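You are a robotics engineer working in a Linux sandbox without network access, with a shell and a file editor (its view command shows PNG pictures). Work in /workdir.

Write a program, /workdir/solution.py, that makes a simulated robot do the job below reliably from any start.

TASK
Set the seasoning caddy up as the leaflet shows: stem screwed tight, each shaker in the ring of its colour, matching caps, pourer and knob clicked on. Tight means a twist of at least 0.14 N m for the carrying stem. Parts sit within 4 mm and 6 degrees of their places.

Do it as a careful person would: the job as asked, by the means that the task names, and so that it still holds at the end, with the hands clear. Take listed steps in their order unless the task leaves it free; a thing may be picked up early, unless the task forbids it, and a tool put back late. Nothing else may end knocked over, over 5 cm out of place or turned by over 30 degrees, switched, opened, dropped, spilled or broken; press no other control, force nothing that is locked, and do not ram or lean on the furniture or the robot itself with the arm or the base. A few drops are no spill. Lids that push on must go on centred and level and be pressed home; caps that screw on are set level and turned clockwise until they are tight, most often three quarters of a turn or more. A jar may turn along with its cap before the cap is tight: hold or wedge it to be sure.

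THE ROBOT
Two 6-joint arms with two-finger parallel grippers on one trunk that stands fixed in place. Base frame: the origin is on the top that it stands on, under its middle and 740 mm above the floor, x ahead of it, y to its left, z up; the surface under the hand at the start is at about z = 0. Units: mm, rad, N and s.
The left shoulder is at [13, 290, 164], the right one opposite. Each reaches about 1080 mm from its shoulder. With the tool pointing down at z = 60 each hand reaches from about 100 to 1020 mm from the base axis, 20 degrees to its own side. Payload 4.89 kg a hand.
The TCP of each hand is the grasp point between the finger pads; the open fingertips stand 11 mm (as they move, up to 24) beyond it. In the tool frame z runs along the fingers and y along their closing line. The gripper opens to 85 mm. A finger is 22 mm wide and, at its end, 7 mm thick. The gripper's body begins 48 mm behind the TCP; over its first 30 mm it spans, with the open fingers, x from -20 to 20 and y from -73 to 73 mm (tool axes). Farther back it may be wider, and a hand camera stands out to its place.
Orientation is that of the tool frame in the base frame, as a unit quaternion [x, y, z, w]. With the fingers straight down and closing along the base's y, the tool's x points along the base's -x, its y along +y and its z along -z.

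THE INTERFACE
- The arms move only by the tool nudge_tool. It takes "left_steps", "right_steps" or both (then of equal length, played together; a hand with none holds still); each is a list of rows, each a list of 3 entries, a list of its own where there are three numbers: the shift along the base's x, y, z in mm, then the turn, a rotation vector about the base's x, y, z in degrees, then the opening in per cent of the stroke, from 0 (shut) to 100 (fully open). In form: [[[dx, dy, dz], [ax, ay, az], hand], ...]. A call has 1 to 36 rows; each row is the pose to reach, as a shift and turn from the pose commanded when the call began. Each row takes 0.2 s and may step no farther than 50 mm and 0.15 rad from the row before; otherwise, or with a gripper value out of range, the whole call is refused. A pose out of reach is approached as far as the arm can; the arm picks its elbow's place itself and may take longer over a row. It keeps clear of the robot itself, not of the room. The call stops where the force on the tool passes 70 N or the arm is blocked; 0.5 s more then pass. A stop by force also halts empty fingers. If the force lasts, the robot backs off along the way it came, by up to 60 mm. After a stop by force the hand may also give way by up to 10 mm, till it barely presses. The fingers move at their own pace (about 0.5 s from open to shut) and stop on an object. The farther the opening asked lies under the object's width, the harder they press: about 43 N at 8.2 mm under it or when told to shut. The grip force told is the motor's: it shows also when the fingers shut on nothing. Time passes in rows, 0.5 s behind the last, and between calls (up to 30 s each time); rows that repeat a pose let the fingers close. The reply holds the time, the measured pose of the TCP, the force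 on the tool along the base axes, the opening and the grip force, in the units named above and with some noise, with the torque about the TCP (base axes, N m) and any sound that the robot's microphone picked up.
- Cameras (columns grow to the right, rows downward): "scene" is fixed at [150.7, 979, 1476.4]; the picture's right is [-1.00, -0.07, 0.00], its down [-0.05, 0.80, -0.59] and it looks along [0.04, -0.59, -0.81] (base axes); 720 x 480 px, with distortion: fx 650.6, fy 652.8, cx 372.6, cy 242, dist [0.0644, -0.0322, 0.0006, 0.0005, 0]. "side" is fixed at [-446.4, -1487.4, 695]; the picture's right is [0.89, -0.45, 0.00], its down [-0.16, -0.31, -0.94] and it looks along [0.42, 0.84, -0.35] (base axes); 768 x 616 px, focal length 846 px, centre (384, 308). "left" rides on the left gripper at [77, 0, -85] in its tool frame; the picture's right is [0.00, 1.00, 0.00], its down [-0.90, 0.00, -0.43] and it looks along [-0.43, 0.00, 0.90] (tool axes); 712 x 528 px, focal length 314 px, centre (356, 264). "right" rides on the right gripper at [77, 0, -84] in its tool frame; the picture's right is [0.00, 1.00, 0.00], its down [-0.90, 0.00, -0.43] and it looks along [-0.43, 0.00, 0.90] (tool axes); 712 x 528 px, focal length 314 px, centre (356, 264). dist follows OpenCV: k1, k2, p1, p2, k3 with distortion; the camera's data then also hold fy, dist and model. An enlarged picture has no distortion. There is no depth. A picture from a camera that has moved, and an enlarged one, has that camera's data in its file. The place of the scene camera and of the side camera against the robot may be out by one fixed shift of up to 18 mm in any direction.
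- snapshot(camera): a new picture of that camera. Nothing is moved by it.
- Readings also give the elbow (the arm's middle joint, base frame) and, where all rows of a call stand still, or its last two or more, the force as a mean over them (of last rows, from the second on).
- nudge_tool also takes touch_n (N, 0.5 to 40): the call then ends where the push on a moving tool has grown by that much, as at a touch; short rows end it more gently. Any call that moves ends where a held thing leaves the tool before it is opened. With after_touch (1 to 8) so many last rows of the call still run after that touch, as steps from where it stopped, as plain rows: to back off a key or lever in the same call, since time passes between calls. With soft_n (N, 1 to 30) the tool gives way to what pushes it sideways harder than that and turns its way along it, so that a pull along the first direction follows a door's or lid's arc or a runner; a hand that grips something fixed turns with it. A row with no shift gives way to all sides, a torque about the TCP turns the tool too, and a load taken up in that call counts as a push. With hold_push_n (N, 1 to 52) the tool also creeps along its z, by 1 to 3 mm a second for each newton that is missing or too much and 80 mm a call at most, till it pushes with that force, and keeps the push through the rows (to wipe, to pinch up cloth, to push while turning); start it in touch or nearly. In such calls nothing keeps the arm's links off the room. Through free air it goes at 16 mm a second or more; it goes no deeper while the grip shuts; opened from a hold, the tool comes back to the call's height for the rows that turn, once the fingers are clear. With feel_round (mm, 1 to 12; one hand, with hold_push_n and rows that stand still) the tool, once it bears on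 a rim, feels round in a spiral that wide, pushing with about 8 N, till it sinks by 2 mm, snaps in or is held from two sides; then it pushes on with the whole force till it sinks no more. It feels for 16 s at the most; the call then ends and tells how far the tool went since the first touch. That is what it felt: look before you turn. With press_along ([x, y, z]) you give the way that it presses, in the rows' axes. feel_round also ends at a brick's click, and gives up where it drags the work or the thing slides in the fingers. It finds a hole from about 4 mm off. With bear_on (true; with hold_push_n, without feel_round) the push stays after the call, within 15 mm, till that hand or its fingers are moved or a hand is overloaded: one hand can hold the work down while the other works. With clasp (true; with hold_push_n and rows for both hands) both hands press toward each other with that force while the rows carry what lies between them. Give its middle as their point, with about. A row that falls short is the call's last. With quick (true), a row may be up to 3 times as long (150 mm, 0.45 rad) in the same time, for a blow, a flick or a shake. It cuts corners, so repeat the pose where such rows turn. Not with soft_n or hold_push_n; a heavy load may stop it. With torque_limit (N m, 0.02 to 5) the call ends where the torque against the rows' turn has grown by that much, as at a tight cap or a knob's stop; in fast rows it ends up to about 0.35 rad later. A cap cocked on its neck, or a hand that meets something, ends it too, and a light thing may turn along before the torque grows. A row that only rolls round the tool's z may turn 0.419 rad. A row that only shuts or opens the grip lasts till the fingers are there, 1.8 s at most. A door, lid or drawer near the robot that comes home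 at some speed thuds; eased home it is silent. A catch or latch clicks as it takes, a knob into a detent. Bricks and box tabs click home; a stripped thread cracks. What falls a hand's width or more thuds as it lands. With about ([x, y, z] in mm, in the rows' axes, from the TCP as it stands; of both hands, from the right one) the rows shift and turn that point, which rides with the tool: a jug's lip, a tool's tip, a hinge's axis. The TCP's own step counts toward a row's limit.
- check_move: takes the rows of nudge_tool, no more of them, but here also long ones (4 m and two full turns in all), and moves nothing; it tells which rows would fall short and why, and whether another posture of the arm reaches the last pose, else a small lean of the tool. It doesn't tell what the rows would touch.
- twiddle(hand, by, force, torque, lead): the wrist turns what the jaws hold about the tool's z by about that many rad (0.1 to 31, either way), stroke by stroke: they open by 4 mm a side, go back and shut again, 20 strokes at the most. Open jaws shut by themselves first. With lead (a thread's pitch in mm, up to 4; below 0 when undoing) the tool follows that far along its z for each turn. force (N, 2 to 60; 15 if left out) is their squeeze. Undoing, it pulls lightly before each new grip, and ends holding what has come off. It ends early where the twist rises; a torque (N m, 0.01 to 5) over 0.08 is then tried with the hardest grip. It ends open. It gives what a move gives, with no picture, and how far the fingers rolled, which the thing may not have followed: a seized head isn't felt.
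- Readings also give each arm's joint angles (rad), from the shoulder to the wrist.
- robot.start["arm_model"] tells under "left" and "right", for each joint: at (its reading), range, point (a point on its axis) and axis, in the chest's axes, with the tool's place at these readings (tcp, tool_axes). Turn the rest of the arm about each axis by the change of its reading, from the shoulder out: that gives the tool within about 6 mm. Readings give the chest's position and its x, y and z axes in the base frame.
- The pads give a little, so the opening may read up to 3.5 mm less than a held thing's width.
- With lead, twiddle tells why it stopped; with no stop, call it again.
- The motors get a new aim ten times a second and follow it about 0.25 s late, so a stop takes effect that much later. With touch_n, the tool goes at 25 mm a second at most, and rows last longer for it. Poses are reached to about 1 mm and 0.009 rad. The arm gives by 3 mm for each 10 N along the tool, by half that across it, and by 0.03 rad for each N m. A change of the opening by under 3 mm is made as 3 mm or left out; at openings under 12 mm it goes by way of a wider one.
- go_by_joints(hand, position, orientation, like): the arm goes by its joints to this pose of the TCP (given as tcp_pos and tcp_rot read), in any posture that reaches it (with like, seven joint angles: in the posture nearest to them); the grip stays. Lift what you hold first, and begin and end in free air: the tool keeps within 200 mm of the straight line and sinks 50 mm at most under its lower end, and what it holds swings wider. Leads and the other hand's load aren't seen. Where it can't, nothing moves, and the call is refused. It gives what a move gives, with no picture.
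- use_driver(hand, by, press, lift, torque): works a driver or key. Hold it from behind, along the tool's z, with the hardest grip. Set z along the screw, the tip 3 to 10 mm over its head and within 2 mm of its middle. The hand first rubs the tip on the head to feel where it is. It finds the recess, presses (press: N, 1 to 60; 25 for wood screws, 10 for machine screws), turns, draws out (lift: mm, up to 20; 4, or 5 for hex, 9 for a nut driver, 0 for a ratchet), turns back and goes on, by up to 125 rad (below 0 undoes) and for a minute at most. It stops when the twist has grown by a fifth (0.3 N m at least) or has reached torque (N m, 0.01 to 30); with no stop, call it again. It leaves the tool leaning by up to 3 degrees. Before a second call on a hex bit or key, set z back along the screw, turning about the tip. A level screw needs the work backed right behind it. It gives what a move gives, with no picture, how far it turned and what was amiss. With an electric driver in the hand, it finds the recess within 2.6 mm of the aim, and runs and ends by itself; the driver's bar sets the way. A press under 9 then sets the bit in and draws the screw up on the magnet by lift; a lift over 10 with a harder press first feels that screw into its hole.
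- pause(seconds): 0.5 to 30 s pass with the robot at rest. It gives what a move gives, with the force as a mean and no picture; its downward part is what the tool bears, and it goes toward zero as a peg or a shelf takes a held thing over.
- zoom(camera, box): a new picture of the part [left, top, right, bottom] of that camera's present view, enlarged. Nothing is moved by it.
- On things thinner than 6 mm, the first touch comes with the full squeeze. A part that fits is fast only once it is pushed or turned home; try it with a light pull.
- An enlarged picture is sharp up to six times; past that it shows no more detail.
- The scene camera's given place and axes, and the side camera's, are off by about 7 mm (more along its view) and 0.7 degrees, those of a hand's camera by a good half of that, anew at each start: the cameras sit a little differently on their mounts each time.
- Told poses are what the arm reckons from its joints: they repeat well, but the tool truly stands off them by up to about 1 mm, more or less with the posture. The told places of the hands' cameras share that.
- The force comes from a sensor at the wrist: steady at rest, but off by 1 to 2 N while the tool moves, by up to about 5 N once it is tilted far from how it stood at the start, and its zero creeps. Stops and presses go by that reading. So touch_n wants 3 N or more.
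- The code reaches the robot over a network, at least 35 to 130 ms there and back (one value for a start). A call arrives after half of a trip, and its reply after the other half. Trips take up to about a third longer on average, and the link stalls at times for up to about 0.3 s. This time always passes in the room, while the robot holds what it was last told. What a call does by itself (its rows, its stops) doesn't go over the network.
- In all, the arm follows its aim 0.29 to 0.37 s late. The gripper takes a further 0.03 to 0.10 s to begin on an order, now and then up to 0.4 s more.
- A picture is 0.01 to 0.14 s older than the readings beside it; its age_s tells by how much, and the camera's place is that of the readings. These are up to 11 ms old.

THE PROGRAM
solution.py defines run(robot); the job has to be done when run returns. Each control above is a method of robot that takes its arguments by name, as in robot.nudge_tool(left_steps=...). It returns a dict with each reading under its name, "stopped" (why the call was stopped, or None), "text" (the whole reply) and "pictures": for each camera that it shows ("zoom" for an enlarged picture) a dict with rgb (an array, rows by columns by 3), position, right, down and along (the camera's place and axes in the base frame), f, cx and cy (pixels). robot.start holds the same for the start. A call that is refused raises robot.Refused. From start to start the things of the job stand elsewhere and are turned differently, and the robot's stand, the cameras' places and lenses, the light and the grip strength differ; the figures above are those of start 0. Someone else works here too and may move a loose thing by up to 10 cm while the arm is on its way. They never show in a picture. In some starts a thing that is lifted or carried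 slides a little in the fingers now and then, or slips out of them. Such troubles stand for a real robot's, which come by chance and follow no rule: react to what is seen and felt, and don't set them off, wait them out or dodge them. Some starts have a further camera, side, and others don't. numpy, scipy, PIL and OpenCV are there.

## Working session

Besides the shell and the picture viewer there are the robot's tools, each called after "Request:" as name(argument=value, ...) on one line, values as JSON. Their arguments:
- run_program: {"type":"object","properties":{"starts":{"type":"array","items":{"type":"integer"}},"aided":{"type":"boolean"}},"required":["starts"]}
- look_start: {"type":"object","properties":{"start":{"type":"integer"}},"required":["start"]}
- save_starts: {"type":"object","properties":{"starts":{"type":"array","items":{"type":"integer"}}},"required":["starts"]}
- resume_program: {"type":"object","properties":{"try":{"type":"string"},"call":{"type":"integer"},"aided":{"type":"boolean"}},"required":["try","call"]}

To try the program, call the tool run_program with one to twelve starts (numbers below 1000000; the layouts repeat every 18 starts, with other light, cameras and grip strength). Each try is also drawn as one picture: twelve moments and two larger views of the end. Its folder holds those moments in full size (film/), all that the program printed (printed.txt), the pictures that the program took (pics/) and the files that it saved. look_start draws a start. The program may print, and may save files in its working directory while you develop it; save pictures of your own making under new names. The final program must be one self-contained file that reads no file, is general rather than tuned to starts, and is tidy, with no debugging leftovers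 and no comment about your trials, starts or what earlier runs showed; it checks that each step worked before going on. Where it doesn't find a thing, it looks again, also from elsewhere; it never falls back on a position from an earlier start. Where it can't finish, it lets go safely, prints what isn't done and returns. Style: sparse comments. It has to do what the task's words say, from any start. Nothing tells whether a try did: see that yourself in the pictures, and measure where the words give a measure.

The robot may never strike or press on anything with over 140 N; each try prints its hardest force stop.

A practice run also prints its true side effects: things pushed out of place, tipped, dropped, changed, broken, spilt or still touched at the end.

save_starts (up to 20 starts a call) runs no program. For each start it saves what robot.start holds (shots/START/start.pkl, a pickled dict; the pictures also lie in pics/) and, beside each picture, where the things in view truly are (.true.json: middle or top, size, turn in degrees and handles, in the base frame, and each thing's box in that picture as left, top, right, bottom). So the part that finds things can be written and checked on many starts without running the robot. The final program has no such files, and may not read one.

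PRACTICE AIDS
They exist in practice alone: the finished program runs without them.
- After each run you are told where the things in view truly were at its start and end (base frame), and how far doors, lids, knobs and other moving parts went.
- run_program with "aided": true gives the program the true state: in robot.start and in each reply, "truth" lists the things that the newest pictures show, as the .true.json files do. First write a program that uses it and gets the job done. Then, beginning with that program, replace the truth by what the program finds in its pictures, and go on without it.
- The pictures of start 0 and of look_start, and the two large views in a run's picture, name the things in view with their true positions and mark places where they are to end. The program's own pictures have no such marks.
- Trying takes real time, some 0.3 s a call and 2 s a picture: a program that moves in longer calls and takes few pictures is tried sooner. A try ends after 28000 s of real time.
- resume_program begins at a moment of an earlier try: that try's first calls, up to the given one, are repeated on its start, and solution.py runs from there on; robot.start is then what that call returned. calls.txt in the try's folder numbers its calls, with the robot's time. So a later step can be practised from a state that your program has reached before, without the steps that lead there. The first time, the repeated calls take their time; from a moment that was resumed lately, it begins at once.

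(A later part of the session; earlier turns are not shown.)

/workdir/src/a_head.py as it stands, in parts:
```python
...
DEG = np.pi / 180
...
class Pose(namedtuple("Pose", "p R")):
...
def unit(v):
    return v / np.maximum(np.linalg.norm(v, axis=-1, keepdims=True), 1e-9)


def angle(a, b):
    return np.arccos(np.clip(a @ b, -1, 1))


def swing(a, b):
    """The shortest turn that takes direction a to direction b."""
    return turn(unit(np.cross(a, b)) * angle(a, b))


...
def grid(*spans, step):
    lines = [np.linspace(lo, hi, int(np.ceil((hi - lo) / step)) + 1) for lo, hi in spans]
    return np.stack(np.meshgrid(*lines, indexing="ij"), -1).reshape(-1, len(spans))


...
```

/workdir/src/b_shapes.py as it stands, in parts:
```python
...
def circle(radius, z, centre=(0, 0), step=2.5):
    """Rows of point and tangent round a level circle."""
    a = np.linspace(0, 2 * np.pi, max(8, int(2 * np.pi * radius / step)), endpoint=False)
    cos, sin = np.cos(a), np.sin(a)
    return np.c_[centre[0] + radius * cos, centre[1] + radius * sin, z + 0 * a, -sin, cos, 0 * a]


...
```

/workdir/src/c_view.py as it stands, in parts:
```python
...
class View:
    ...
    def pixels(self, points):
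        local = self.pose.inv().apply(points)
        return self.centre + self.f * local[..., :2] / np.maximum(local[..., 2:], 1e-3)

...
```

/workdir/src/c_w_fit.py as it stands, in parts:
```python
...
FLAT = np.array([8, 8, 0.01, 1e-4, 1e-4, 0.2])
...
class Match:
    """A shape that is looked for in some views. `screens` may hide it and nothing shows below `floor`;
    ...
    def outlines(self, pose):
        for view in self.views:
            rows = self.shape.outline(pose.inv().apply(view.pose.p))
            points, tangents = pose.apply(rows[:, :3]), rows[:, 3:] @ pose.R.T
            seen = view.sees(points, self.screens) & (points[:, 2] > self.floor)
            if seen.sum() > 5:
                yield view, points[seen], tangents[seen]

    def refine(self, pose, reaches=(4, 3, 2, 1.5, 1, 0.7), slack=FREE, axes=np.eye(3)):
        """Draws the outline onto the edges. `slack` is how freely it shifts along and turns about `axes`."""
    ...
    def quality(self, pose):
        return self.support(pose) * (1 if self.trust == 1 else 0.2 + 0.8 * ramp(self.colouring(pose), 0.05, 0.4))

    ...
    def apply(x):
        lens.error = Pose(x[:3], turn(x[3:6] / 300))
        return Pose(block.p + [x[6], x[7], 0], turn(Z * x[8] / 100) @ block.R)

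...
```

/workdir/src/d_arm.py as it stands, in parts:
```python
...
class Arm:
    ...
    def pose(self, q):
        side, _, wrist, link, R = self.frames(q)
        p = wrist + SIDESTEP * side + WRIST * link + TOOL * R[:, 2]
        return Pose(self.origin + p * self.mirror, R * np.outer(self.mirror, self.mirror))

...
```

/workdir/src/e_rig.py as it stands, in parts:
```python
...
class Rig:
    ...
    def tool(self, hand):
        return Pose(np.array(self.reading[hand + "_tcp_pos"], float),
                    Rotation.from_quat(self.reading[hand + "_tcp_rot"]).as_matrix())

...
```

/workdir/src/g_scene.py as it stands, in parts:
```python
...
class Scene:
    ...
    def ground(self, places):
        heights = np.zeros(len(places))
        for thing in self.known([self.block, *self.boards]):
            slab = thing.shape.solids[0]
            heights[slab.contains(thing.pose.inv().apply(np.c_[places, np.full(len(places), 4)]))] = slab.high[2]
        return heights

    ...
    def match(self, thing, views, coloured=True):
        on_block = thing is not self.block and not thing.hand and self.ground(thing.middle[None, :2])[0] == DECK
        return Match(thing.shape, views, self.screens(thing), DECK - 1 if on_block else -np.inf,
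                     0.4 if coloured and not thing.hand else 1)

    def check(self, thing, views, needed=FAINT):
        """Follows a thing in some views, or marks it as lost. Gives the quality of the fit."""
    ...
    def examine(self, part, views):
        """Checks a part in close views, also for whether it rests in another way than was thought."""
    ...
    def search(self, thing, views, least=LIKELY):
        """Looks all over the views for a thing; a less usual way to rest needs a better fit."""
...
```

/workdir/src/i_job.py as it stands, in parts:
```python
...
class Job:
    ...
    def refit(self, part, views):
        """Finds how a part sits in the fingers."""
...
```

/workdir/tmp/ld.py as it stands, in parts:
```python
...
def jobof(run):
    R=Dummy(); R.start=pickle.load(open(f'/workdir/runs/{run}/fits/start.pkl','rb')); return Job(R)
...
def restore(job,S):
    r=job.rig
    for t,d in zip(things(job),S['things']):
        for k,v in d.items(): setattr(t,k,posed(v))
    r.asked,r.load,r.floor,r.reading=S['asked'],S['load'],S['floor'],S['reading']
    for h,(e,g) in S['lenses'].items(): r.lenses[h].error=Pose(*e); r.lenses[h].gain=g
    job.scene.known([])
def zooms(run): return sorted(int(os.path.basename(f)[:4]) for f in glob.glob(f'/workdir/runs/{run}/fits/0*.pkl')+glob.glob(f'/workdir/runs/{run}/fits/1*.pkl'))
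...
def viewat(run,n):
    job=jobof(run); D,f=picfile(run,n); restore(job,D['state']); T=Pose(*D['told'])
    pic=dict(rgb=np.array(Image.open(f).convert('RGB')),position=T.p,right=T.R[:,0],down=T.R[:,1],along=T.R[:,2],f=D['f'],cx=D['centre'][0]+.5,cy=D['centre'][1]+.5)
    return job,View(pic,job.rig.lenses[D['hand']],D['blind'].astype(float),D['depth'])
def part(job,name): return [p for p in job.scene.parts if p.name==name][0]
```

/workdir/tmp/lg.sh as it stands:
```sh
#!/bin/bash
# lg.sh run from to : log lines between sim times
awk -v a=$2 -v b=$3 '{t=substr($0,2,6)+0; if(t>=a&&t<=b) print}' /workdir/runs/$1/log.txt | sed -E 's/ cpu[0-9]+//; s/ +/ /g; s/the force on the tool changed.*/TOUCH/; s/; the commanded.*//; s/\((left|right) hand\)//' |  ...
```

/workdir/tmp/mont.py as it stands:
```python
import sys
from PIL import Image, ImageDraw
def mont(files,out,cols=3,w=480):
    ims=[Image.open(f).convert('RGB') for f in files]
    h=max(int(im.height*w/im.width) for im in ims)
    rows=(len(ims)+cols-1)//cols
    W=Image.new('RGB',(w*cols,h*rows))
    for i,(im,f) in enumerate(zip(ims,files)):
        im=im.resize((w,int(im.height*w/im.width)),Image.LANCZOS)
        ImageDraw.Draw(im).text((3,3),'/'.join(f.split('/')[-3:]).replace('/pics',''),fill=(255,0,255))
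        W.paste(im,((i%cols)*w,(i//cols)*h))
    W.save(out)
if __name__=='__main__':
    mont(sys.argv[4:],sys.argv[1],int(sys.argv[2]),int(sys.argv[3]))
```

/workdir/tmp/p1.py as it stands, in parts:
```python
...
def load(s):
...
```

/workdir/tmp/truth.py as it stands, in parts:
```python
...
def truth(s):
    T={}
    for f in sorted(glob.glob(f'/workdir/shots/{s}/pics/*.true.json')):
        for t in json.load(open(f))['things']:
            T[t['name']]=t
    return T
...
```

```bash
cd /workdir && cat src/c_w_fit.py
```

```text
# ---------------------------------------------------------------- fitting shapes to pictures

TABLE = (-40, 720), (-660, 660)
FREE = np.array([8, 8, 8, 0.2, 0.2, 0.2])
RESTING = np.array([8, 8, 1.5, 0.06, 0.06, 0.2])
FLAT = np.array([8, 8, 0.01, 1e-4, 1e-4, 0.2])
PINCHED = np.array([4, 0.5, 4, 0.01, 0.12, 0.05])
SEATED = np.array([2, 2, 0.7, 0.003, 0.003, 0.01])


def bare_table(places):
    return np.zeros(len(places))


class Match:
    """A shape that is looked for in some views. `screens` may hide it and nothing shows below `floor`;
    a colour that cannot be seen counts as agreeing by `trust`, and with full trust colours do not count."""

    def __init__(self, shape, views, screens=NO_BALLS, floor=-np.inf, trust=0.2):
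        self.shape, self.views, self.screens, self.floor, self.trust = shape, views, screens, floor, trust

    def outlines(self, pose):
        for view in self.views:
            rows = self.shape.outline(pose.inv().apply(view.pose.p))
            points, tangents = pose.apply(rows[:, :3]), rows[:, 3:] @ pose.R.T
            seen = view.sees(points, self.screens) & (points[:, 2] > self.floor)
            if seen.sum() > 5:
                yield view, points[seen], tangents[seen]

    def refine(self, pose, reaches=(4, 3, 2, 1.5, 1, 0.7), slack=FREE, axes=np.eye(3)):
        """Draws the outline onto the edges. `slack` is how freely it shifts along and turns about `axes`."""
        travelled = np.zeros(6)
        for reach in reaches:
            found = [(points, *view.edges(points, tangents, reach)) for view, points, tangents in self.outlines(pose)]
            if not found:
                break
            points, normals, misses, spans, clear, _ = map(np.concatenate, zip(*found))
            middle = pose.apply(self.shape.middle)
            J = np.c_[normals @ axes, np.cross(points - middle, normals) @ axes]
            noise = np.hypot(reach / 4, 0.5 * spans)
            step = np.zeros(6)
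            for widen in (2, 1, 1):
                weights = clear / (widen ** 2 * noise ** 2 + (misses - J @ step) ** 2) / 4
                step = np.linalg.solve(J.T * weights @ J + np.diag(slack ** -2.0),
                                       J.T * weights @ misses - travelled * slack ** -2.0)
            travelled += step
            R = turn(axes @ step[3:])
            pose = Pose(middle + axes @ step[:3] + R @ (pose.p - middle), R @ pose.R)
        return pose

    def support(self, pose):
        """The share of the outline that lies on clear edges, in which each direction counts alike."""
        hits, counts = np.zeros(4), np.full(4, 8.0)
        for view, points, tangents in self.outlines(pose):
            _, misses, spans, clear, heading = view.edges(points, tangents, 1.0)
            sector = np.round((heading - np.angle(np.exp(2j * heading).sum()) / 2) * 4 / np.pi).astype(int) % 4
            hits += np.bincount(sector, clear * np.exp(-(misses / np.hypot(0.7, spans)) ** 2), 4)
            counts += np.bincount(sector, None, 4)
        return np.average(np.sqrt(hits / counts), weights=np.sqrt(counts)) ** 2

    def colouring(self, pose):
        """How well the least fitting colour agrees; of many, one may be spoilt by glare."""
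        shares = {colour: [[self.trust] * 6] for colour, _ in self.shape.paint}
        for view in self.views:
            for colour, points in self.shape.patches(pose.inv().apply(view.pose.p)):
                points = pose.apply(points)
                points = points[view.sees(points, self.screens) & (points[:, 2] > self.floor)]
                values = view.lookup(1.5, BINS + COLOURS.index(colour), points, np.zeros((1, 3)))
                shares[colour].append(values[values > 0] / 255)
        return sorted(np.concatenate(values).mean() for values in shares.values())[len(shares) // 3]

    def quality(self, pose):
        return self.support(pose) * (1 if self.trust == 1 else 0.2 + 0.8 * ramp(self.colouring(pose), 0.05, 0.4))

    def sweep(self, views, pose, shifts):
        """Rough scores of a pose under each of many shifts."""
        sums, counts = np.zeros((2, 1 + len(self.shape.paint), len(shifts)))
        site = pose.shifted(shifts.mean(0))
        for view in views:
            eye = site.inv().apply(view.pose.p)
            rows = self.shape.outline(eye)
            rows = rows[site.apply(rows[:, :3])[:, 2] > self.floor]
            rows = rows[(np.arange(60) * 0.618 % 1 * len(rows)).astype(int)]
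            du, dv = (view.pixels(site.apply(rows[:, :3] + rows[:, 3:])) - view.pixels(site.apply(rows[:, :3]))).T
            groups = [(np.round(np.arctan2(dv, du) / np.pi * BINS) % BINS, rows[:, :3])]
            groups += [(BINS + COLOURS.index(colour), points[:10]) for colour, points in self.shape.patches(eye)]
            for i, (channels, points) in enumerate(groups):
                values = view.lookup(self.shape.grain, channels, pose.apply(points), shifts)
                sums[i] += values.sum(1) / 255
                counts[i] += np.count_nonzero(values, 1)
        return sums[0] / (counts[0] + 25) * (0.4 + ((sums[1:] + 0.6) / (counts[1:] + 2)).mean(0))

    def best(self, trials, slack=FREE, axes=np.eye(3), keep=5):
        """The best fit and its quality, from trials: lists of (pose, shifts) that lie close together."""
        rough = []
        for trial in trials:
            pose, shifts = trial[0]
            site = pose.apply(self.shape.middle) + shifts.mean(0)
            views = [view for view in self.views if len(view.within(balls(site, self.shape.size / 3)))]
            scored = []
            for pose, shifts in trial:
                scores = self.sweep(views, pose, shifts)
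                scored.append((scores.max(), pose.shifted(shifts[scores.argmax()]), views))
            rough += sorted(scored, key=first, reverse=True)[:max(3, keep // len(trials))]
        fits = [(0.0, None)]
        for _, pose, views in sorted(rough, key=first, reverse=True)[:keep]:
            near = Match(self.shape, views, self.screens, self.floor, self.trust)
            pose = near.refine(pose, np.geomspace(2.5 * self.shape.grain, 0.8, 7), slack, axes)
            fits.append((near.quality(pose), pose))
        return max(fits, key=first)

    def shown(self, pose):
        """The share of the outline that is open to the best view."""
        return max((len(points) / len(self.shape.outline(pose.inv().apply(view.pose.p)))
                    for view, points, _ in self.outlines(pose)), default=0)

    def track(self, pose, spans, turns, slack, axes=np.eye(3), keep=3):
        """The quality and pose of a shape that has stayed near `pose`; a fit farther off has to be clearly better."""
        near = self.refine(pose, slack=slack, axes=axes)
        fits = [(self.quality(near), near)]
        if fits[0][0] < 0.7:
            fits.append(self.best(self.around(pose, spans, turns, axes), slack, axes, keep))
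        quality, fit = fits[-1] if fits[-1][0] > 1.1 * fits[0][0] else fits[0]
        return quality, Pose(fit.p, swing(pose.axis, fit.axis) @ pose.R) if self.shape.round else fit

    def sites(self, height, ground):
        """Places on the table with the shape's colours and a closed outline, the likeliest first."""
        places = grid(*TABLE, step=5)
        size = len(np.unique(places[:, 0])), -1
        points = np.c_[places, ground(places) + height]
        colours = [BINS + COLOURS.index(colour) for colour, _ in self.shape.paint]
        total = seen = 0
        for view in self.views:
            values = view.lookup(1.5, np.r_[:BINS, colours][:, None], points, np.zeros((1, 3))) / np.float32(255)
            sharp = np.dstack([value.reshape(size) for value in (*values, np.sign(values[0]))])
            soft = cv2.GaussianBlur(sharp, (0, 0), self.shape.spread / 7)
            closed = np.exp(np.log(soft[..., :BINS] + 1e-4).mean(2, keepdims=True))
            total, seen = total + np.dstack([closed, soft[..., BINS:-1]]), seen + soft[..., -1:]
        score = (total / (seen + 0.5)).prod(2)
        peaks = np.flatnonzero((score == cv2.dilate(score, np.ones((9, 9)))) & (score > 0.02 * score.max()))
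        return places[peaks[np.argsort(-score.ravel()[peaks])]]

    def resting(self, tilt, ground, sites=slice(5), yaws=(-np.pi, np.pi)):
        """Trials of the shape as it rests at `tilt` in any heading, round given sites or a slice of the likeliest."""
        shape, step = self.shape, 2 * self.shape.grain
        R = turn(X * tilt)
        rest = Pose(-R @ shape.anchor * [1, 1, 0] - (shape.skin[:, :3] @ R[2]).min() * Z, R)
        count = 1 if shape.round and abs(np.sin(tilt)) < 0.01 else int(np.ptp(yaws) * shape.size / 4 / step) + 1
        poses = [at(yaw=yaw) @ rest for yaw in np.linspace(*yaws, count, endpoint=False)]
        if isinstance(sites, slice):
            sites = self.sites(rest.apply(shape.anchor)[2], ground)[sites]
        radius = 13 + 0.8 * shape.spread
        disc = grid((-radius, radius), (-radius, radius), step=step)
        disc = disc[np.hypot(*disc.T) <= radius]
        return [[(pose, shifts) for pose in poses]
                for shifts in (np.c_[site + disc, ground(site + disc)] for site in sites)]

    def around(self, pose, spans, turns=(0 * Z,), axes=np.eye(3)):
        """A trial near a known pose: shifted by up to `spans` along `axes`, and turned by each of `turns`."""
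        shifts = grid(*((-span, span) for span in spans), step=2 * self.shape.grain) @ axes.T
        middle = pose.apply(self.shape.middle)
        return [[(Pose(middle + R @ (pose.p - middle), R @ pose.R), shifts) for R in (turn(axes @ t) for t in turns)]]


def calibrate(lens, views, block):
    """Finds the error of a camera's mount from its views of the block. Gives the block's pose and the views that agree."""
    sightings = []
    for view in views:
        match = Match(BLOCK, [view])
        _, pose = match.best(match.around(block, (24, 24, 0), np.outer([-3, 0, 3], Z * DEG)), FLAT, keep=2)
        pose = match.refine(pose or block, (4, 3, 2, 1.5, 1, 0.7))
        if match.support(pose) > 0.55:
            points = next(match.outlines(pose))[1][::6]
            sightings.append((view, pose.inv().apply(points), view.pixels(points)))

    def apply(x):
        lens.error = Pose(x[:3], turn(x[3:6] / 300))
        return Pose(block.p + [x[6], x[7], 0], turn(Z * x[8] / 100) @ block.R)

    def misses(x):
        pose = apply(x)
        return [(view.pixels(pose.apply(points)) - pixels).ravel() * view.depth / view.f
                for view, points, pixels in sightings]

    fit = least_squares(lambda x: np.concatenate(misses(x) + [0.1 * x]), np.zeros(9), loss="soft_l1", f_scale=0.5)
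    return apply(fit.x), [view for (view, *_), miss in zip(sightings, misses(fit.x)) if np.abs(miss).mean() < 0.6]
```

```bash
cd /workdir && cat > tmp/w5.py <<'E'
exec(open('/workdir/tmp/ld.py').read())
ims=[]
for s in (37,38,43,50):
    run=f'013_start{s}'; L=open(f'/workdir/runs/{run}/log.txt').read()
    n0=int(re.search(r'#(\d+) cpu\d+\] *pick scoop',L)[1]); n1=int(re.search(r'#(\d+) cpu\d+\] *place scoop',L)[1])
    zs=[z for z in zooms(run) if n0<z<n1][-2:]
    _,near=viewat(run,zs[1]); job,far=viewat(run,zs[0]); sc=job.scene; p=part(job,'scoop')
    f=lambda: p.pose.apply([[0,0,0],[78,0,0]]).ravel()
    print(s,'survey',f())
    print('  far',round(sc.check(p,[far]),2),f()); print('  near',round(sc.check(p,[near]),2),f()); sc.examine(p,[near,far]); print('  both',f(), sc.ground(p.pose.apply([[0,0,0],[78,0,0]])[:,:2]))
    for v in (far,near):
        im=v.image.copy()
        for _,P,_ in Match(p.shape,[v]).outlines(p.pose):
            for u in v.pixels(P): cv2.circle(im,(int(u[0]*4),int(u[1]*4)),4,(255,0,255),-1,cv2.LINE_AA,2)
        ims.append(cv2.resize(im,(480,356)))
Image.fromarray(np.vstack([np.hstack(ims[0::2]),np.hstack(ims[1::2])])).save('/workdir/tmp/m.png')
E
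python3 tmp/w5.py
```

```text
37 survey [206.51 394.48   1.27 254.24 333.18   8.27]
  far 0.64 [205.86 395.63   1.27 254.08 334.34   2.84]
  near 0.61 [206.   394.96   0.41 254.35 333.83   3.52]
  both [205.53 395.71   0.11 253.81 334.46   1.08] [0. 8.]
38 survey [327.59 438.07   6.95 402.46 416.19   7.47]
  far 0.58 [327.29 438.44   8.41 402.23 416.85   7.57]
  near 0.63 [327.1  438.99   9.04 402.11 417.63   7.58]
  both [327.15 438.97   8.97 402.13 417.54   7.57] [0. 8.]
43 survey [285.06 458.64  -0.88 361.91 445.3   -1.04]
  far 0.66 [284.02 458.71   0.3  360.81 445.05  -0.46]
  near 0.66 [284.2  458.81   0.04 361.05 445.43  -0.45]
  both [284.21 458.81   0.09 361.02 445.25  -0.45] [0. 0.]
50 survey [302.42 426.33  -3.69 300.17 348.78   4.36]
  far 0.56 [303.63 426.93  -3.59 300.22 349.28   2.9 ]
  near 0.62 [302.98 427.89  -1.91 299.48 350.18   3.83]
  both [303.51 427.5   -2.99 300.13 349.75   2.28] [0. 8.]
```

View /workdir/tmp/m.png

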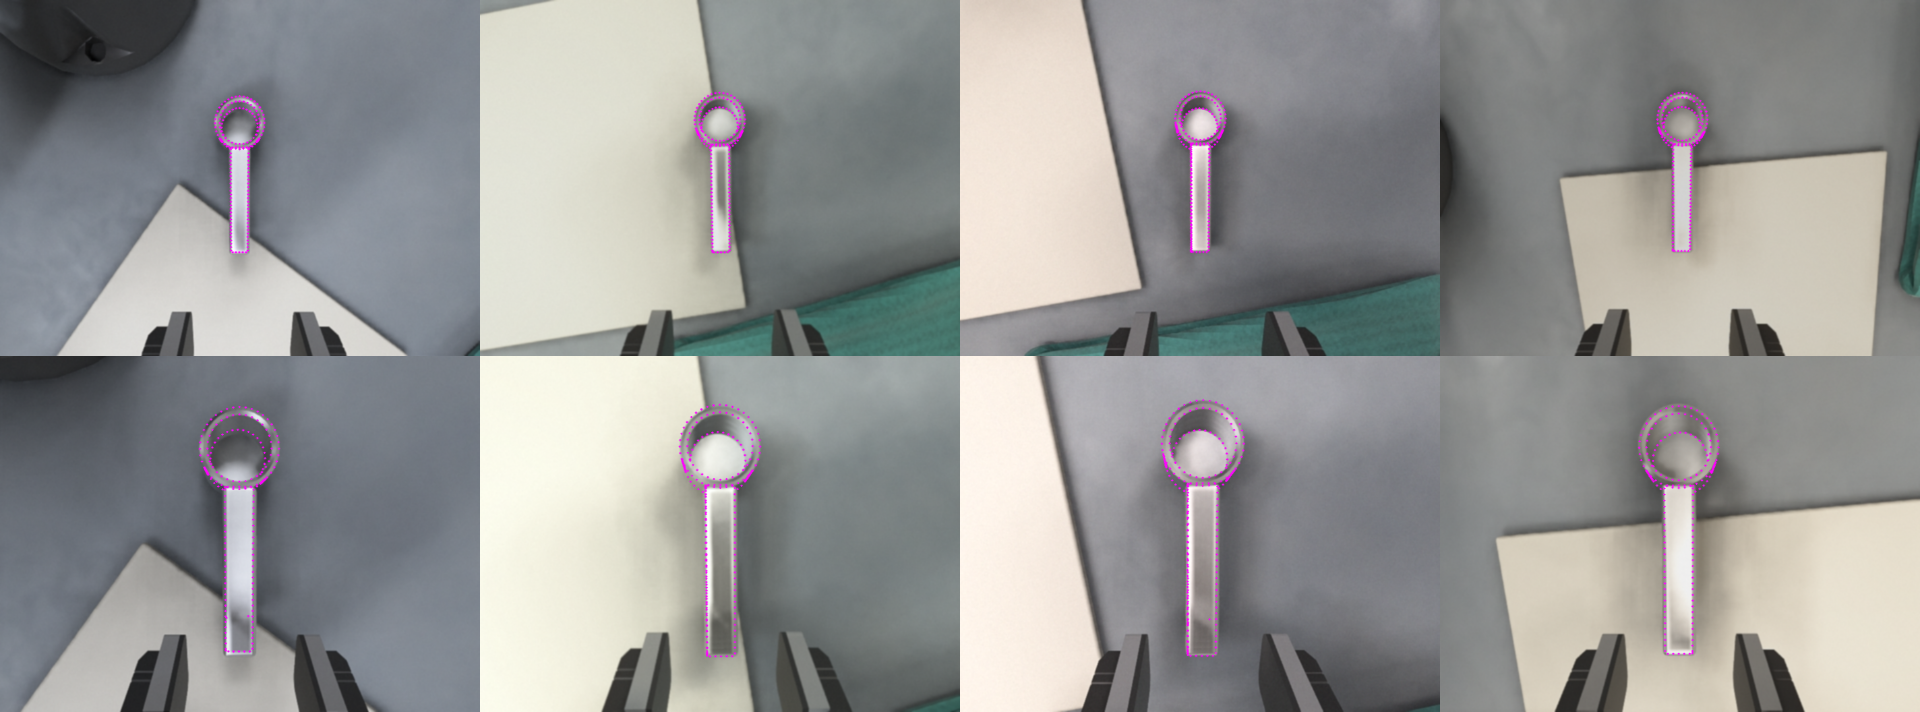

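```bash
cd /workdir && cat tmp/truth.py | head -30; sed -n 1,135p src/b_shapes.py
```

```text
import json,glob
def truth(s):
    T={}
    for f in sorted(glob.glob(f'/workdir/shots/{s}/pics/*.true.json')):
        for t in json.load(open(f))['things']:
            T[t['name']]=t
    return T
if __name__=='__main__':
  TT=[truth(s) for s in range(18)]
  names=sorted({n for T in TT for n in T})
  for n in names:
    print('==',n)
    out=[]
    for s,T in enumerate(TT):
        if n in T:
            t=T[n]
            if 'yaw' in t: out.append(f"{s}:{','.join(str(int(x)) for x in t['centre'])} y{int(t['yaw'])}"+(f" t{t['tilt']}" if t['tilt'] else ''))
            else: out.append(f"{s}:{t}")
    print(' | '.join(out))
# ---------------------------------------------------------------- shapes

def circle(radius, z, centre=(0, 0), step=2.5):
    """Rows of point and tangent round a level circle."""
    a = np.linspace(0, 2 * np.pi, max(8, int(2 * np.pi * radius / step)), endpoint=False)
    cos, sin = np.cos(a), np.sin(a)
    return np.c_[centre[0] + radius * cos, centre[1] + radius * sin, z + 0 * a, -sin, cos, 0 * a]


def stroke(a, b, step=2.5):
    """Rows of point and tangent along a straight edge."""
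    points = row_of(a, b, step)
    return np.c_[(points[1:] + points[:-1]) / 2, np.tile(unit(points[-1] - points[0]), (len(points) - 1, 1))]


class Lathe:
    """A solid of revolution about an upright axis, given by corners (height, radius)."""

    def __init__(self, *corners, centre=(0, 0)):
        self.corners, self.centre = np.array(corners, float), np.array([*centre, 0.0])
        self.heights = self.corners[:, 0] + 1e-4 * np.arange(len(corners))
        self.edges = np.vstack([circle(r, z, centre) for z, r in corners])
        slopes = [(a, b) for a, b in zip(self.corners, self.corners[1:]) if b[0] - a[0] > 2.5]
        self.flanks = np.vstack([stroke([a[1], 0, a[0]], [b[1], 0, b[0]]) for a, b in slopes])

    def radius(self, z):
        return np.interp(z, self.heights, self.corners[:, 1], left=0, right=0)

    def contains(self, points):
        x, y, z = np.moveaxis(points - self.centre, -1, 0)
        return x * x + y * y < np.maximum(self.radius(z) - 0.15, 0) ** 2

    def outline(self, eye):
        x, y, z = eye - self.centre
        r, _, height, dr, _, dz = self.flanks.T
        cos = np.tile((r + dr / dz * (z - height)) / max(np.hypot(x, y), 1e-6), 2)
        a = np.arctan2(y, x) + np.repeat([1, -1], len(r)) * np.arccos(np.clip(cos, -1, 1))
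        r, _, height, dr, _, dz = np.tile(self.flanks, (2, 1)).T
        rims = np.c_[self.centre + np.c_[r * np.cos(a), r * np.sin(a), height], dr * np.cos(a), dr * np.sin(a), dz]
        return np.vstack([self.edges, rims[np.abs(cos) < 1]])

    def skin(self, step):
        """Rows of point and outward normal."""
        path = [(self.corners[0, 0], 0), *self.corners, (self.corners[-1, 0], 0)]
        rows = []
        for a, b in zip(path, path[1:]):
            for r, _, z, dr, _, dz in stroke([a[1], 0, a[0]], [b[1], 0, b[0]], step):
                ring = circle(r, z, self.centre, step)
                rows.append(np.c_[ring[:, :3], dz * ring[:, 4], -dz * ring[:, 3], np.full(len(ring), -dr)])
        return np.vstack(rows)

    def filling(self):
        low, high = self.corners[[0, -1], 0]
        rows = []
        for z in row_of([low + 4], [high - 4], 6)[:, 0]:
            r = self.radius(z)
            size = min(r, z - low, high - z)
            middle = circle(r - size, z, self.centre, 1.5 * size)[:, :3] if r > size else self.centre + z * Z
            rows.append(balls(middle, size))
        return np.vstack(rows)


class Slab:
    """A box between two corners."""

    def __init__(self, low, high):
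        self.low, self.high = np.array(low, float), np.array(high, float)
        corners = np.array(list(itertools.product(*zip(low, high))), float)
        step = max(2.5, np.max(self.high - self.low) / 50)
        self.edges = np.vstack([stroke(a, b, step) for a, b in itertools.combinations(corners, 2)
                                if np.count_nonzero(a - b) == 1])

    def contains(self, points):
        return np.all((points > self.low + 0.02) & (points < self.high - 0.02), -1)

    def outline(self, eye):
        return self.edges

    def skin(self, step):
        rows = []
        for axis, (side, sign) in itertools.product(range(3), ((self.low, -1), (self.high, 1))):
            spans = [(side[i], side[i]) if i == axis else (self.low[i], self.high[i]) for i in range(3)]
            points = grid(*spans, step=step)
            rows.append(np.c_[points, np.tile(sign * np.eye(3)[axis], (len(points), 1))])
        return np.vstack(rows)

    def filling(self):
        size = max(np.min(self.high - self.low) / 2, np.max(self.high - self.low) / 40)
        inset = np.minimum(size, (self.high - self.low) / 2)
        return balls(grid(*zip(self.low + inset, self.high - inset), step=1.4 * size), size)


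class Shape:
    """Solids less a hollow, edges drawn on them, and `paint`: (colour, lowest z, highest z) or (colour, rows of skin)."""

    def __init__(self, *solids, hollow=None, marks=(), paint=()):
        self.solids, self.hollow = solids, hollow
        self.marks = np.vstack([np.zeros((0, 6)), *marks])
        self.skin = np.vstack([solid.skin(4.0) for solid in solids])
        low, high = self.skin[:, :3].min(0), self.skin[:, :3].max(0)
        self.middle, self.size, self.top = (low + high) / 2, np.max(high - low), high[2]
        self.round = len(solids) == 1 and isinstance(solids[0], Lathe)
        self.paint = []
        for colour, *where in paint:
            z = self.skin[:, 2]
            rows = where[0] if len(where) == 1 else self.skin[(z >= where[0]) & (z <= where[1])]
            self.paint.append((colour, rows[np.random.default_rng(0).permutation(len(rows))[:160]]))
        painted = np.vstack([rows[:, :3] for _, rows in self.paint])
        self.anchor, self.spread = painted.mean(0), np.sqrt(painted.var(0).sum())
        self.grain = 1.5 if self.size < 200 else 4.0
        if self.round:
            self.anchor[:2] = 0

    @cached_property
    def balls(self):
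        return np.vstack([solid.filling() for solid in self.solids])

    def in_sight(self, rows, eye):
        rays = rows[:, None, :3] + np.geomspace(1.0, 100, 12)[:, None] * unit(eye - rows[:, :3])[:, None]
        inside = np.any([solid.contains(rays) for solid in self.solids], 0)
        if self.hollow:
            inside &= ~self.hollow.contains(rays)
        return rows[~inside.any(1)]

    def outline(self, eye):
        """Rows of point and tangent along the edges that show from `eye`."""
        return self.in_sight(np.vstack([self.marks] + [solid.outline(eye) for solid in self.solids]), eye)

    def patches(self, eye):
        """For each painted colour, the points that face `eye`."""
        return [(colour, rows[(unit(eye - rows[:, :3]) * rows[:, 3:]).sum(1) > 0.3, :3]) for colour, rows in self.paint]


def level(points):
    """Rows of skin that face up."""
```

```bash
cd /workdir && cat > tmp/w6.py <<'E'
exec(open('/workdir/tmp/ld.py').read())
def rested(self, part, pose):
    middle, skin = pose.apply(part.shape.middle), pose.apply(part.shape.skin[:, :3])
    slopes = grid((-10, 10), (-10, 10), step=0.5) * DEG
    lifts = (self.ground(skin[:, :2]) - skin[:, 2] - slopes @ (skin - middle)[:, :2].T).max(1)
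    best = np.argmin(lifts + np.hypot(*slopes.T))
    R = swing(Z, unit(np.r_[-slopes[best], 1]))
    return Pose(middle + lifts[best] * Z + R @ (pose.p - middle), R @ pose.R), lifts[best], slopes[best]/DEG
names={'stem':'carrying stem','knob':'wooden knob','scoop':'measuring scoop','pourer':'oil pourer','cruet':'oil cruet'}
for run in sys.argv[2:]:
    L=open(f'/workdir/runs/{run}/log.txt').read()
    for name in sys.argv[1].split(','):
        m0=re.search(r'#(\d+) cpu\d+\] *pick '+name,L); m1=re.search(r'#(\d+) cpu\d+\] *(place|hand_over) '+name,L)
        if not m0 or not m1: continue
        zs=[z for z in zooms(run) if int(m0[1])<z<int(m1[1])][-2:]
        _,near=viewat(run,zs[1]); job,far=viewat(run,zs[0]); sc=job.scene; p=part(job,name)
        sc.check(p,[far]); sc.check(p,[near]); sc.examine(p,[near,far]); m=sc.match(p,[near,far]); q0=m.quality(p.pose)
        P,lift,sl=rested(sc,p,p.pose); P=m.refine(P,(3,2,1.5,1,0.7),FLAT); q1=m.quality(P)
        T=truth(int(run.split('start')[1])%18); t=[v for k,v in T.items() if k==names.get(name,name)]
        print(run[4:],name,f'q {q0:.2f}->{q1:.2f} lift {lift:.1f}',sl,'mid',p.middle,'->',P.apply(p.shape.middle),t and t[0]['centre'])
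E
python3 tmp/w6.py scoop $(ls runs | grep -E '^01[36]_start') | sed -E 's/ +/ /g'
```

```text
start37 scoop q 0.68->0.62 lift 3.4 [ 1. -5.] mid [226.61 368.06 16.53] -> [226.97 367.04 19.94] [227.0, 367.0, 20.0]
start38 scoop q 0.56->0.64 lift -0.8 [ 1. -0.5] mid [361.01 429.23 24.34] -> [361.44 429.05 23.57] [361.0, 429.0, 24.0]
start40 scoop q 0.62->0.63 lift -1.1 [-1. 0.5] mid [391.41 508.65 16.75] -> [390.81 509.11 15.62] [391.0, 509.0, 16.0]
start43 scoop q 0.68->0.70 lift -0.2 [ 0.5 -0.5] mid [318.72 452.54 15.84] -> [318.86 452.43 15.68] [319.0, 452.0, 16.0]
start46 scoop q 0.57->0.60 lift -2.6 [-3. -1.] mid [347.87 442.38 18.23] -> [346.92 442.97 15.63] [348.0, 443.0, 16.0]
start48 scoop q 0.60->0.60 lift -0.5 [-0.5 0. ] mid [251.41 410.77 16.12] -> [251. 411.05 15.59] [252.0, 411.0, 16.0]
start50 scoop q 0.58->0.57 lift 4.7 [ 0.5 -1.5] mid [301.75 393.74 15.33] -> [301.59 393.43 20. ] [301.0, 395.0, 20.0]
start54 scoop q 0.65->0.66 lift -0.5 [0. 1.] mid [185.21 287.25 21.44] -> [185.06 287.52 20.94] [186.0, 286.0, 21.0]
start57 scoop q 0.67->0.65 lift 1.0 [1.5 0. ] mid [204.55 426.83 18.88] -> [204.59 426.66 19.9 ] [204.0, 426.0, 20.0]
start60 scoop q 0.56->0.64 lift -0.2 [-1. 0.] mid [187.61 359.62 23.75] -> [187.92 359.39 23.59] [187.0, 360.0, 24.0]
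start61 scoop q 0.71->0.70 lift -0.4 [ 0.5 -0.5] mid [318.72 452.4 16.04] -> [318.75 452.3 15.6 ] [319.0, 452.0, 16.0]
start62 scoop q 0.66->0.66 lift 0.0 [0. 0.] mid [183.67 357.44 20.7 ] -> [183.78 357.42 20.73] [183.0, 355.0, 21.0]
start65 scoop q 0.63->0.62 lift -0.5 [ 0.5 -0.5] mid [171. 367.29 21.41] -> [170.95 367.32 20.91] [172.0, 366.0, 21.0]
start67 scoop q 0.58->0.63 lift -0.6 [ 0. -1.] mid [423.93 270.78 24.19] -> [423.92 270.43 23.63] [424.0, 271.0, 24.0]
start69 scoop q 0.69->0.71 lift 0.9 [1.5 0. ] mid [350.11 345.28 18.96] -> [350.31 345.17 19.9 ] [351.0, 346.0, 20.0]
start70 scoop q 0.62->0.65 lift 0.0 [0. 0.] mid [341.2 433.97 15.62] -> [340.98 434.17 15.62] [341.0, 434.0, 16.0]
start71 scoop q 0.63->0.59 lift -0.1 [2. 0.] mid [211.9 361.14 23.67] -> [212.33 360.79 23.58] [212.0, 361.0, 24.0]
```

```bash
cd /workdir && python3 tmp/w6.py "pourer,knob,black cap,red cap" $(ls runs | grep -E '^016_start' | head -8) | sed -E 's/ +/ /g'
```

```text
start54 pourer q 0.50->0.40 lift -0.3 [-10. 3.5] mid [ 305.51 -492.49 18.61] -> [ 303.77 -491.95 18.28] [305.0, -495.0, 19.0]
start54 knob q 0.72->0.72 lift -0.0 [0. 0.] mid [ 383.57 -316.89 25.02] -> [ 383.53 -316.84 25.02] [332.0, -308.0, 25.0]
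start54 black cap q 0.41->0.32 lift 4.7 [-10. 9.5] mid [ 478.55 -314.45 16.27] -> [ 477.06 -314.28 21. ] [482.0, -316.0, 14.0]
start54 red cap q 0.71->0.70 lift -0.1 [0. 0.5] mid [ 262.64 -395.22 16.22] -> [ 262.61 -395.23 16.09] [263.0, -396.0, 16.0]
start57 pourer q 0.46->0.45 lift -0.1 [ 1. -0.5] mid [ 518.49 -238.2 10.59] -> [ 518.42 -238.19 10.49] [518.0, -239.0, 11.0]
start57 knob q 0.62->0.68 lift -0.0 [0. 0.] mid [ 165.79 -105.41 17.05] -> [ 165.69 -105.74 17.05] [165.0, -106.0, 17.0]
start57 black cap q 0.62->0.62 lift -0.2 [0. 0.] mid [ 266.57 -184.77 16.27] -> [ 266.66 -184.73 16.03] [266.0, -185.0, 16.0]
start57 red cap q 0.81->0.81 lift -0.2 [1. 0.] mid [ 245.48 -253.86 13.78] -> [ 245.6 -253.9 13.62] [245.0, -255.0, 14.0]
start59 knob q 0.70->0.72 lift 0.0 [0. 0.] mid [ 415.02 -296.89 25.01] -> [ 414.92 -296.71 25.01] [414.0, -298.0, 25.0]
start60 pourer q 0.49->0.30 lift -0.4 [10. 6.5] mid [ 462.19 -330.86 18.67] -> [ 463.1 -330.5 18.27] [463.0, -334.0, 19.0]
start60 knob q 0.79->0.78 lift -0.0 [ 0. -0.5] mid [ 135.55 -179.81 17.07] -> [ 135.52 -179.89 17.05] [134.0, -180.0, 17.0]
start60 black cap q 0.70->0.69 lift -0.1 [0. 0.5] mid [ 199.1 -264.79 8.17] -> [ 199.09 -264.72 8.05] [198.0, -265.0, 8.0]
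start60 red cap q 0.74->0.73 lift -0.5 [0. 0.5] mid [ 299.77 -313.09 16.52] -> [ 299.88 -313.19 16.05] [299.0, -314.0, 16.0]
start61 pourer q 0.48->0.43 lift -0.3 [-10. 5.] mid [ 424.88 -200.72 10.5 ] -> [ 422.44 -199.88 10.23] [423.0, -200.0, 11.0]
start61 knob q 0.66->0.66 lift 0.0 [0. 0.] mid [ 436.47 -304.97 17.02] -> [ 436.43 -304.98 17.02] [436.0, -305.0, 17.0]
start61 black cap q 0.68->0.64 lift -1.3 [0. 0.] mid [ 121.4 -249.74 9.39] -> [ 120.91 -249.72 8.1 ] [121.0, -250.0, 8.0]
start61 red cap q 0.64->0.60 lift -1.3 [0.5 0. ] mid [ 187.67 -336.34 17.42] -> [ 187.15 -336.36 16.08] [187.0, -336.0, 16.0]
start62 pourer q 0.44->0.34 lift -0.3 [ 0. 10.] mid [ 496.93 -248.12 10.57] -> [ 496.99 -247.77 10.28] [496.0, -250.0, 10.0]
start62 knob q 0.70->0.71 lift 0.0 [0. 0.] mid [ 530.03 -405.96 17. ] -> [ 529.92 -405.99 17. ] [529.0, -407.0, 17.0]
start62 black cap q 0.73->0.72 lift -0.7 [ 0. -0.5] mid [ 272.83 -254.32 16.81] -> [ 273.07 -254.23 16.08] [272.0, -256.0, 16.0]
start62 red cap q 0.77->0.76 lift -0.5 [-1. 1.5] mid [ 204.91 -312.25 8.56] -> [ 204.85 -312.13 8.08] [204.0, -314.0, 8.0]
start63 knob q 0.71->0.71 lift -0.3 [0. 0.] mid [ 175.66 -227.93 17.35] -> [ 175.72 -227.88 17.04] [177.0, -228.0, 17.0]
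start63 black cap q 0.57->0.55 lift -1.2 [-0.5 0.5] mid [ 489.3 -236.77 13.36] -> [ 489.47 -236.53 12.17] [491.0, -237.0, 12.0]
start63 red cap q 0.78->0.75 lift -1.5 [0.5 0.5] mid [ 232.25 -315.85 17.49] -> [ 232.5 -315.78 16.01] [234.0, -316.0, 16.0]
start65 pourer q 0.56->0.31 lift -0.3 [10. 7.] mid [ 242.85 -230.34 18.57] -> [ 243.76 -229.92 18.23] [243.0, -229.0, 19.0]
start65 knob q 0.77->0.77 lift 0.0 [0. 0.] mid [ 57.35 -239.67 17.02] -> [ 57.35 -239.69 17.02] [58.0, -241.0, 17.0]
start65 black cap q 0.70->0.70 lift -0.5 [ 0. -1.] mid [413.64 -26.65 8.62] -> [413.56 -26.53 8.1 ] [430.0, -106.0, 8.0]
start65 red cap q 0.70->0.69 lift -0.4 [0. 0.] mid [ 189. -379.48 16.42] -> [ 188.74 -379.9 16.04] [189.0, -381.0, 16.0]
```

```bash
cd /workdir && cat > tmp/w7.py <<'E'
exec(open('/workdir/tmp/ld.py').read())
TIGHT=np.array([0.25,0.5,0.25,0.01,0.006,0.02])
rows=[]
for run in sys.argv[1:]:
    L=open(f'/workdir/runs/{run}/log.txt').read()
    for m in re.finditer(r'#(\d+) cpu\d+\] place ([a-z ]+)\n((?:\[[^\]]*\]  .*\n)*)',L):
        n0,name,body=int(m[1]),m[2],m[3]
        zs=[int(x) for x in re.findall(r'#(\d+) cpu\d+\] *aim',body)]
        ins=re.search(r'short (\S+) side \[(.*)\]',body)
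        if len(zs)<2 or not ins: continue
        S=pickle.load(open(f'/workdir/runs/{run}/fits/state_{n0}.pkl','rb')); job=jobof(run); restore(job,S); p=part(job,name); ih=p.in_hand
        _,v1=viewat(run,zs[-2]); t1=job.rig.tool(p.hand); job,v2=viewat(run,zs[-1]); tool=job.rig.tool(p.hand)
        mt=job.scene.match(p,[v2]); P=tool@ih
        a=mt.refine(P,(2,1.5,1,.7),TIGHT,tool.R); qa=mt.quality(a)
        job.refit(p,[v2]); b=tool@p.in_hand; qb=mt.quality(b)
        bot=lambda Q: tool.R.T@(Q.p-P.p)
        rows.append((run[9:],name,round(qa,2),round(qb,2),bot(a),bot(b),round(angle(a.axis,P.axis)/DEG,1),round(angle(b.axis,P.axis)/DEG,1),'FEEL' if 'feel_round' in body else '',ins[1],np.array(ins[2].split(),float)))
pickle.dump(rows,open(f'/workdir/tmp/w7_{sys.argv[1]}.pkl','wb'))
for r in rows:
    if r[8] or np.linalg.norm(r[4]-r[5])>1.6: print(*r)
print(len(rows))
E
R=($(ls runs | grep -E '^016_start')); (python3 tmp/w7.py ${R[@]:0:6} > tmp/o1.txt 2>&1 & python3 tmp/w7.py ${R[@]:6:6} > tmp/o2.txt 2>&1; wait); cat tmp/o1.txt tmp/o2.txt | sed -E 's/ +/ /g'
```

```text
54 yellow shaker 0.47 0.61 [0.8 0.2 0.33] [0.42 0.19 1.98] 0.4 0.0 0.1 [ 0.1 -0.6]
54 black cap 0.3 0.57 [0.15 0.08 0.08] [2.92 0.25 3.13] 0.1 41.2 1.5 [0.6 0.5]
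54 pourer 0.51 0.5 [-0.28 0.23 -0.16] [-1.04 0.12 1.6 ] 0.1 2.9 -1.9 [-0.4 -1.2]
57 stem 0.46 0.51 [-0.04 0.14 0.23] [0.07 0.12 2.23] 0.5 0.7 3.3 [1.1 0.1]
57 pourer 0.33 0.51 [0.08 0.41 0.07] [0.1 0.45 2.77] 0.2 1.9 -1.9 [-0.6 -0.2]
60 blue cap 0.48 0.59 [-0.51 0.61 -0.12] [-1.64 0.85 1. ] 0.3 0.6 0.7 [ 0.3 -0.1]
60 pourer 0.45 0.48 [ 0.18 -0.36 0.13] [-0.63 -0.2 2.7 ] 0.3 2.2 -2.0 [0.4 0.8]
60 scoop 0.25 0.54 [ 0.02 -0.24 -0.08] [-2.81 -0.84 0.56] 0.1 1.2 FEEL 1.7 [-4.1 -1.4]
60 scoop 0.47 0.44 [ 0.25 -0.57 0.22] [ 6.98 -0.79 -4.32] 0.2 2.6 FEEL 6.7 [ 7.2 -2.1]
61 blue cap 0.33 0.62 [0.09 0.28 0.18] [ 2.08 -0.34 0.64] 0.2 2.7 1.1 [0. 0.3]
62 stem 0.34 0.5 [-0.2 0.72 -0.1 ] [-1.32 0.47 -0.06] 0.1 0.6 FEEL 4.1 [ 0.4 -0.3]
62 pourer 0.46 0.48 [-0.07 0.27 0. ] [-1.07 -0.13 2.22] 0.3 1.3 -1.0 [ 0.8 -0.3]
71
63 red cap 0.37 0.63 [-0.01 0.5 0.16] [-2.43 1.3 4.1 ] 0.2 0.1 0.7 [-0.1 0.2]
63 yellow cap 0.56 0.61 [-0.25 1.1 0.17] [-1.53 1.29 1.64] 0.4 0.3 0.4 [-0.5 -0.1]
65 stem 0.39 0.54 [ 0.23 -0.11 -0.01] [-0.34 -0.12 4.02] 0.3 0.6 2.9 [-0.6 0.3]
65 pourer 0.49 0.48 [ 0.4 -0.4 0.36] [-1.47 -0.26 4.29] 0.2 2.7 -3.4 [-0.2 -0.2]
69 yellow shaker 0.4 0.63 [ 0.46 -0.46 0.02] [ 2.47 -0.75 3.19] 0.5 3.4 -0.1 [-0.7 0.7]
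69 red cap 0.38 0.66 [ 0.11 -0.43 0.16] [ 1.59 -1.47 0.69] 0.2 0.2 2.4 [-0.1 -0.4]
69 blue cap 0.26 0.58 [ 0.33 -0.33 0.34] [ 1.16 -1.56 1.11] 0.1 0.2 0.8 [-0. 0.2]
69 pourer 0.46 0.51 [0.38 0.04 0.3 ] [-0.28 0.02 1.85] 0.4 0.5 0.4 [-0.3 0.2]
70 stem 0.49 0.5 [-0.13 -0.55 0.14] [-0.42 -0.55 2.04] 0.1 0.5 2.2 [ 0.8 -0.5]
70 black shaker 0.35 0.57 [0.37 0.01 0.26] [-0.44 -0.07 4.04] 0.0 0.2 0.4 [-0.1 0.3]
70 red cap 0.52 0.62 [-0.13 -0.04 0.12] [-2.13 -0.23 2.17] 0.5 2.4 0.3 [ 0.2 -0.3]
70 yellow cap 0.37 0.55 [-0.34 0.46 -0.44] [-1.93 1.13 0.27] 0.3 0.7 1.1 [0.1 0.5]
70 blue cap 0.5 0.59 [-0.17 0.87 0.27] [-1.08 1.2 1.83] 0.4 0.7 1.1 [0.3 0.1]
71 scoop 0.49 0.49 [0.23 0.85 0.21] [ 1.72 0.83 -0.52] 0.3 1.0 1.1 [-0.3 0.1]
75
```

```bash
cd /workdir && tmp/lg.sh 016_start60 725 757 150; python3 tmp/mont.py tmp/m.png 3 600 $(ls runs/016_start60/fits/03{66,67,68,69,73,75,84,89}_*scoop.jpg runs/016_start60/fits/0449_*scoop.jpg 2>/dev/null | awk '{a[substr($0,1,26)]=$0} END{for(k in a) print a[k]}' | sort)
```

```text
[ 731.7 #369] . l {'touch_n': 6} pos[199.0, 322.3, 55.0] F[0.9, -0.1, -0.7] w56.0 
[ 735.7 #371] place scoop
[ 742.0 #373] ~ scoop q0.53 d[ 3.4 2.2 -0.5] 1.0deg
[ 742.0 #373] ~ scoop q0.54 d[-0.1 -0. 0.3] 0.2deg
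[ 742.0 #373] aim scoop goal [319. -82.1 59.3] seat [ 0.1 0.1 -0.3] in_hand [ 3.9 -0.9 48.3] ax[-27 2 -96]
[ 744.6 #375] ~ scoop q0.54 d[-0.3 0. 0.7] 0.2deg
[ 744.6 #375] ~ scoop q0.54 d[-0. 0.1 0.1] 0.0deg
[ 744.6 #375] aim scoop goal [319.7 -82.1 58.8] seat [ 0.3 0.1 -0.1] in_hand [ 3.9 -0.8 47.6] ax[-26 2 -96]
[ 750.6 #379] . l {'touch_n': 4} pos[319.5, -82.2, 75.7] F[0.5, -0.3, -1.4] w30.4 row 7 : TOUCH
[ 756.1 #380] . l {'hold_push_n': 10, 'feel_round': 5} pos[315.6, -83.5, 60.5] F[0.4, -0.9, -0.5] w30.4 row 8 : it sank and bears again, or is held fr
```

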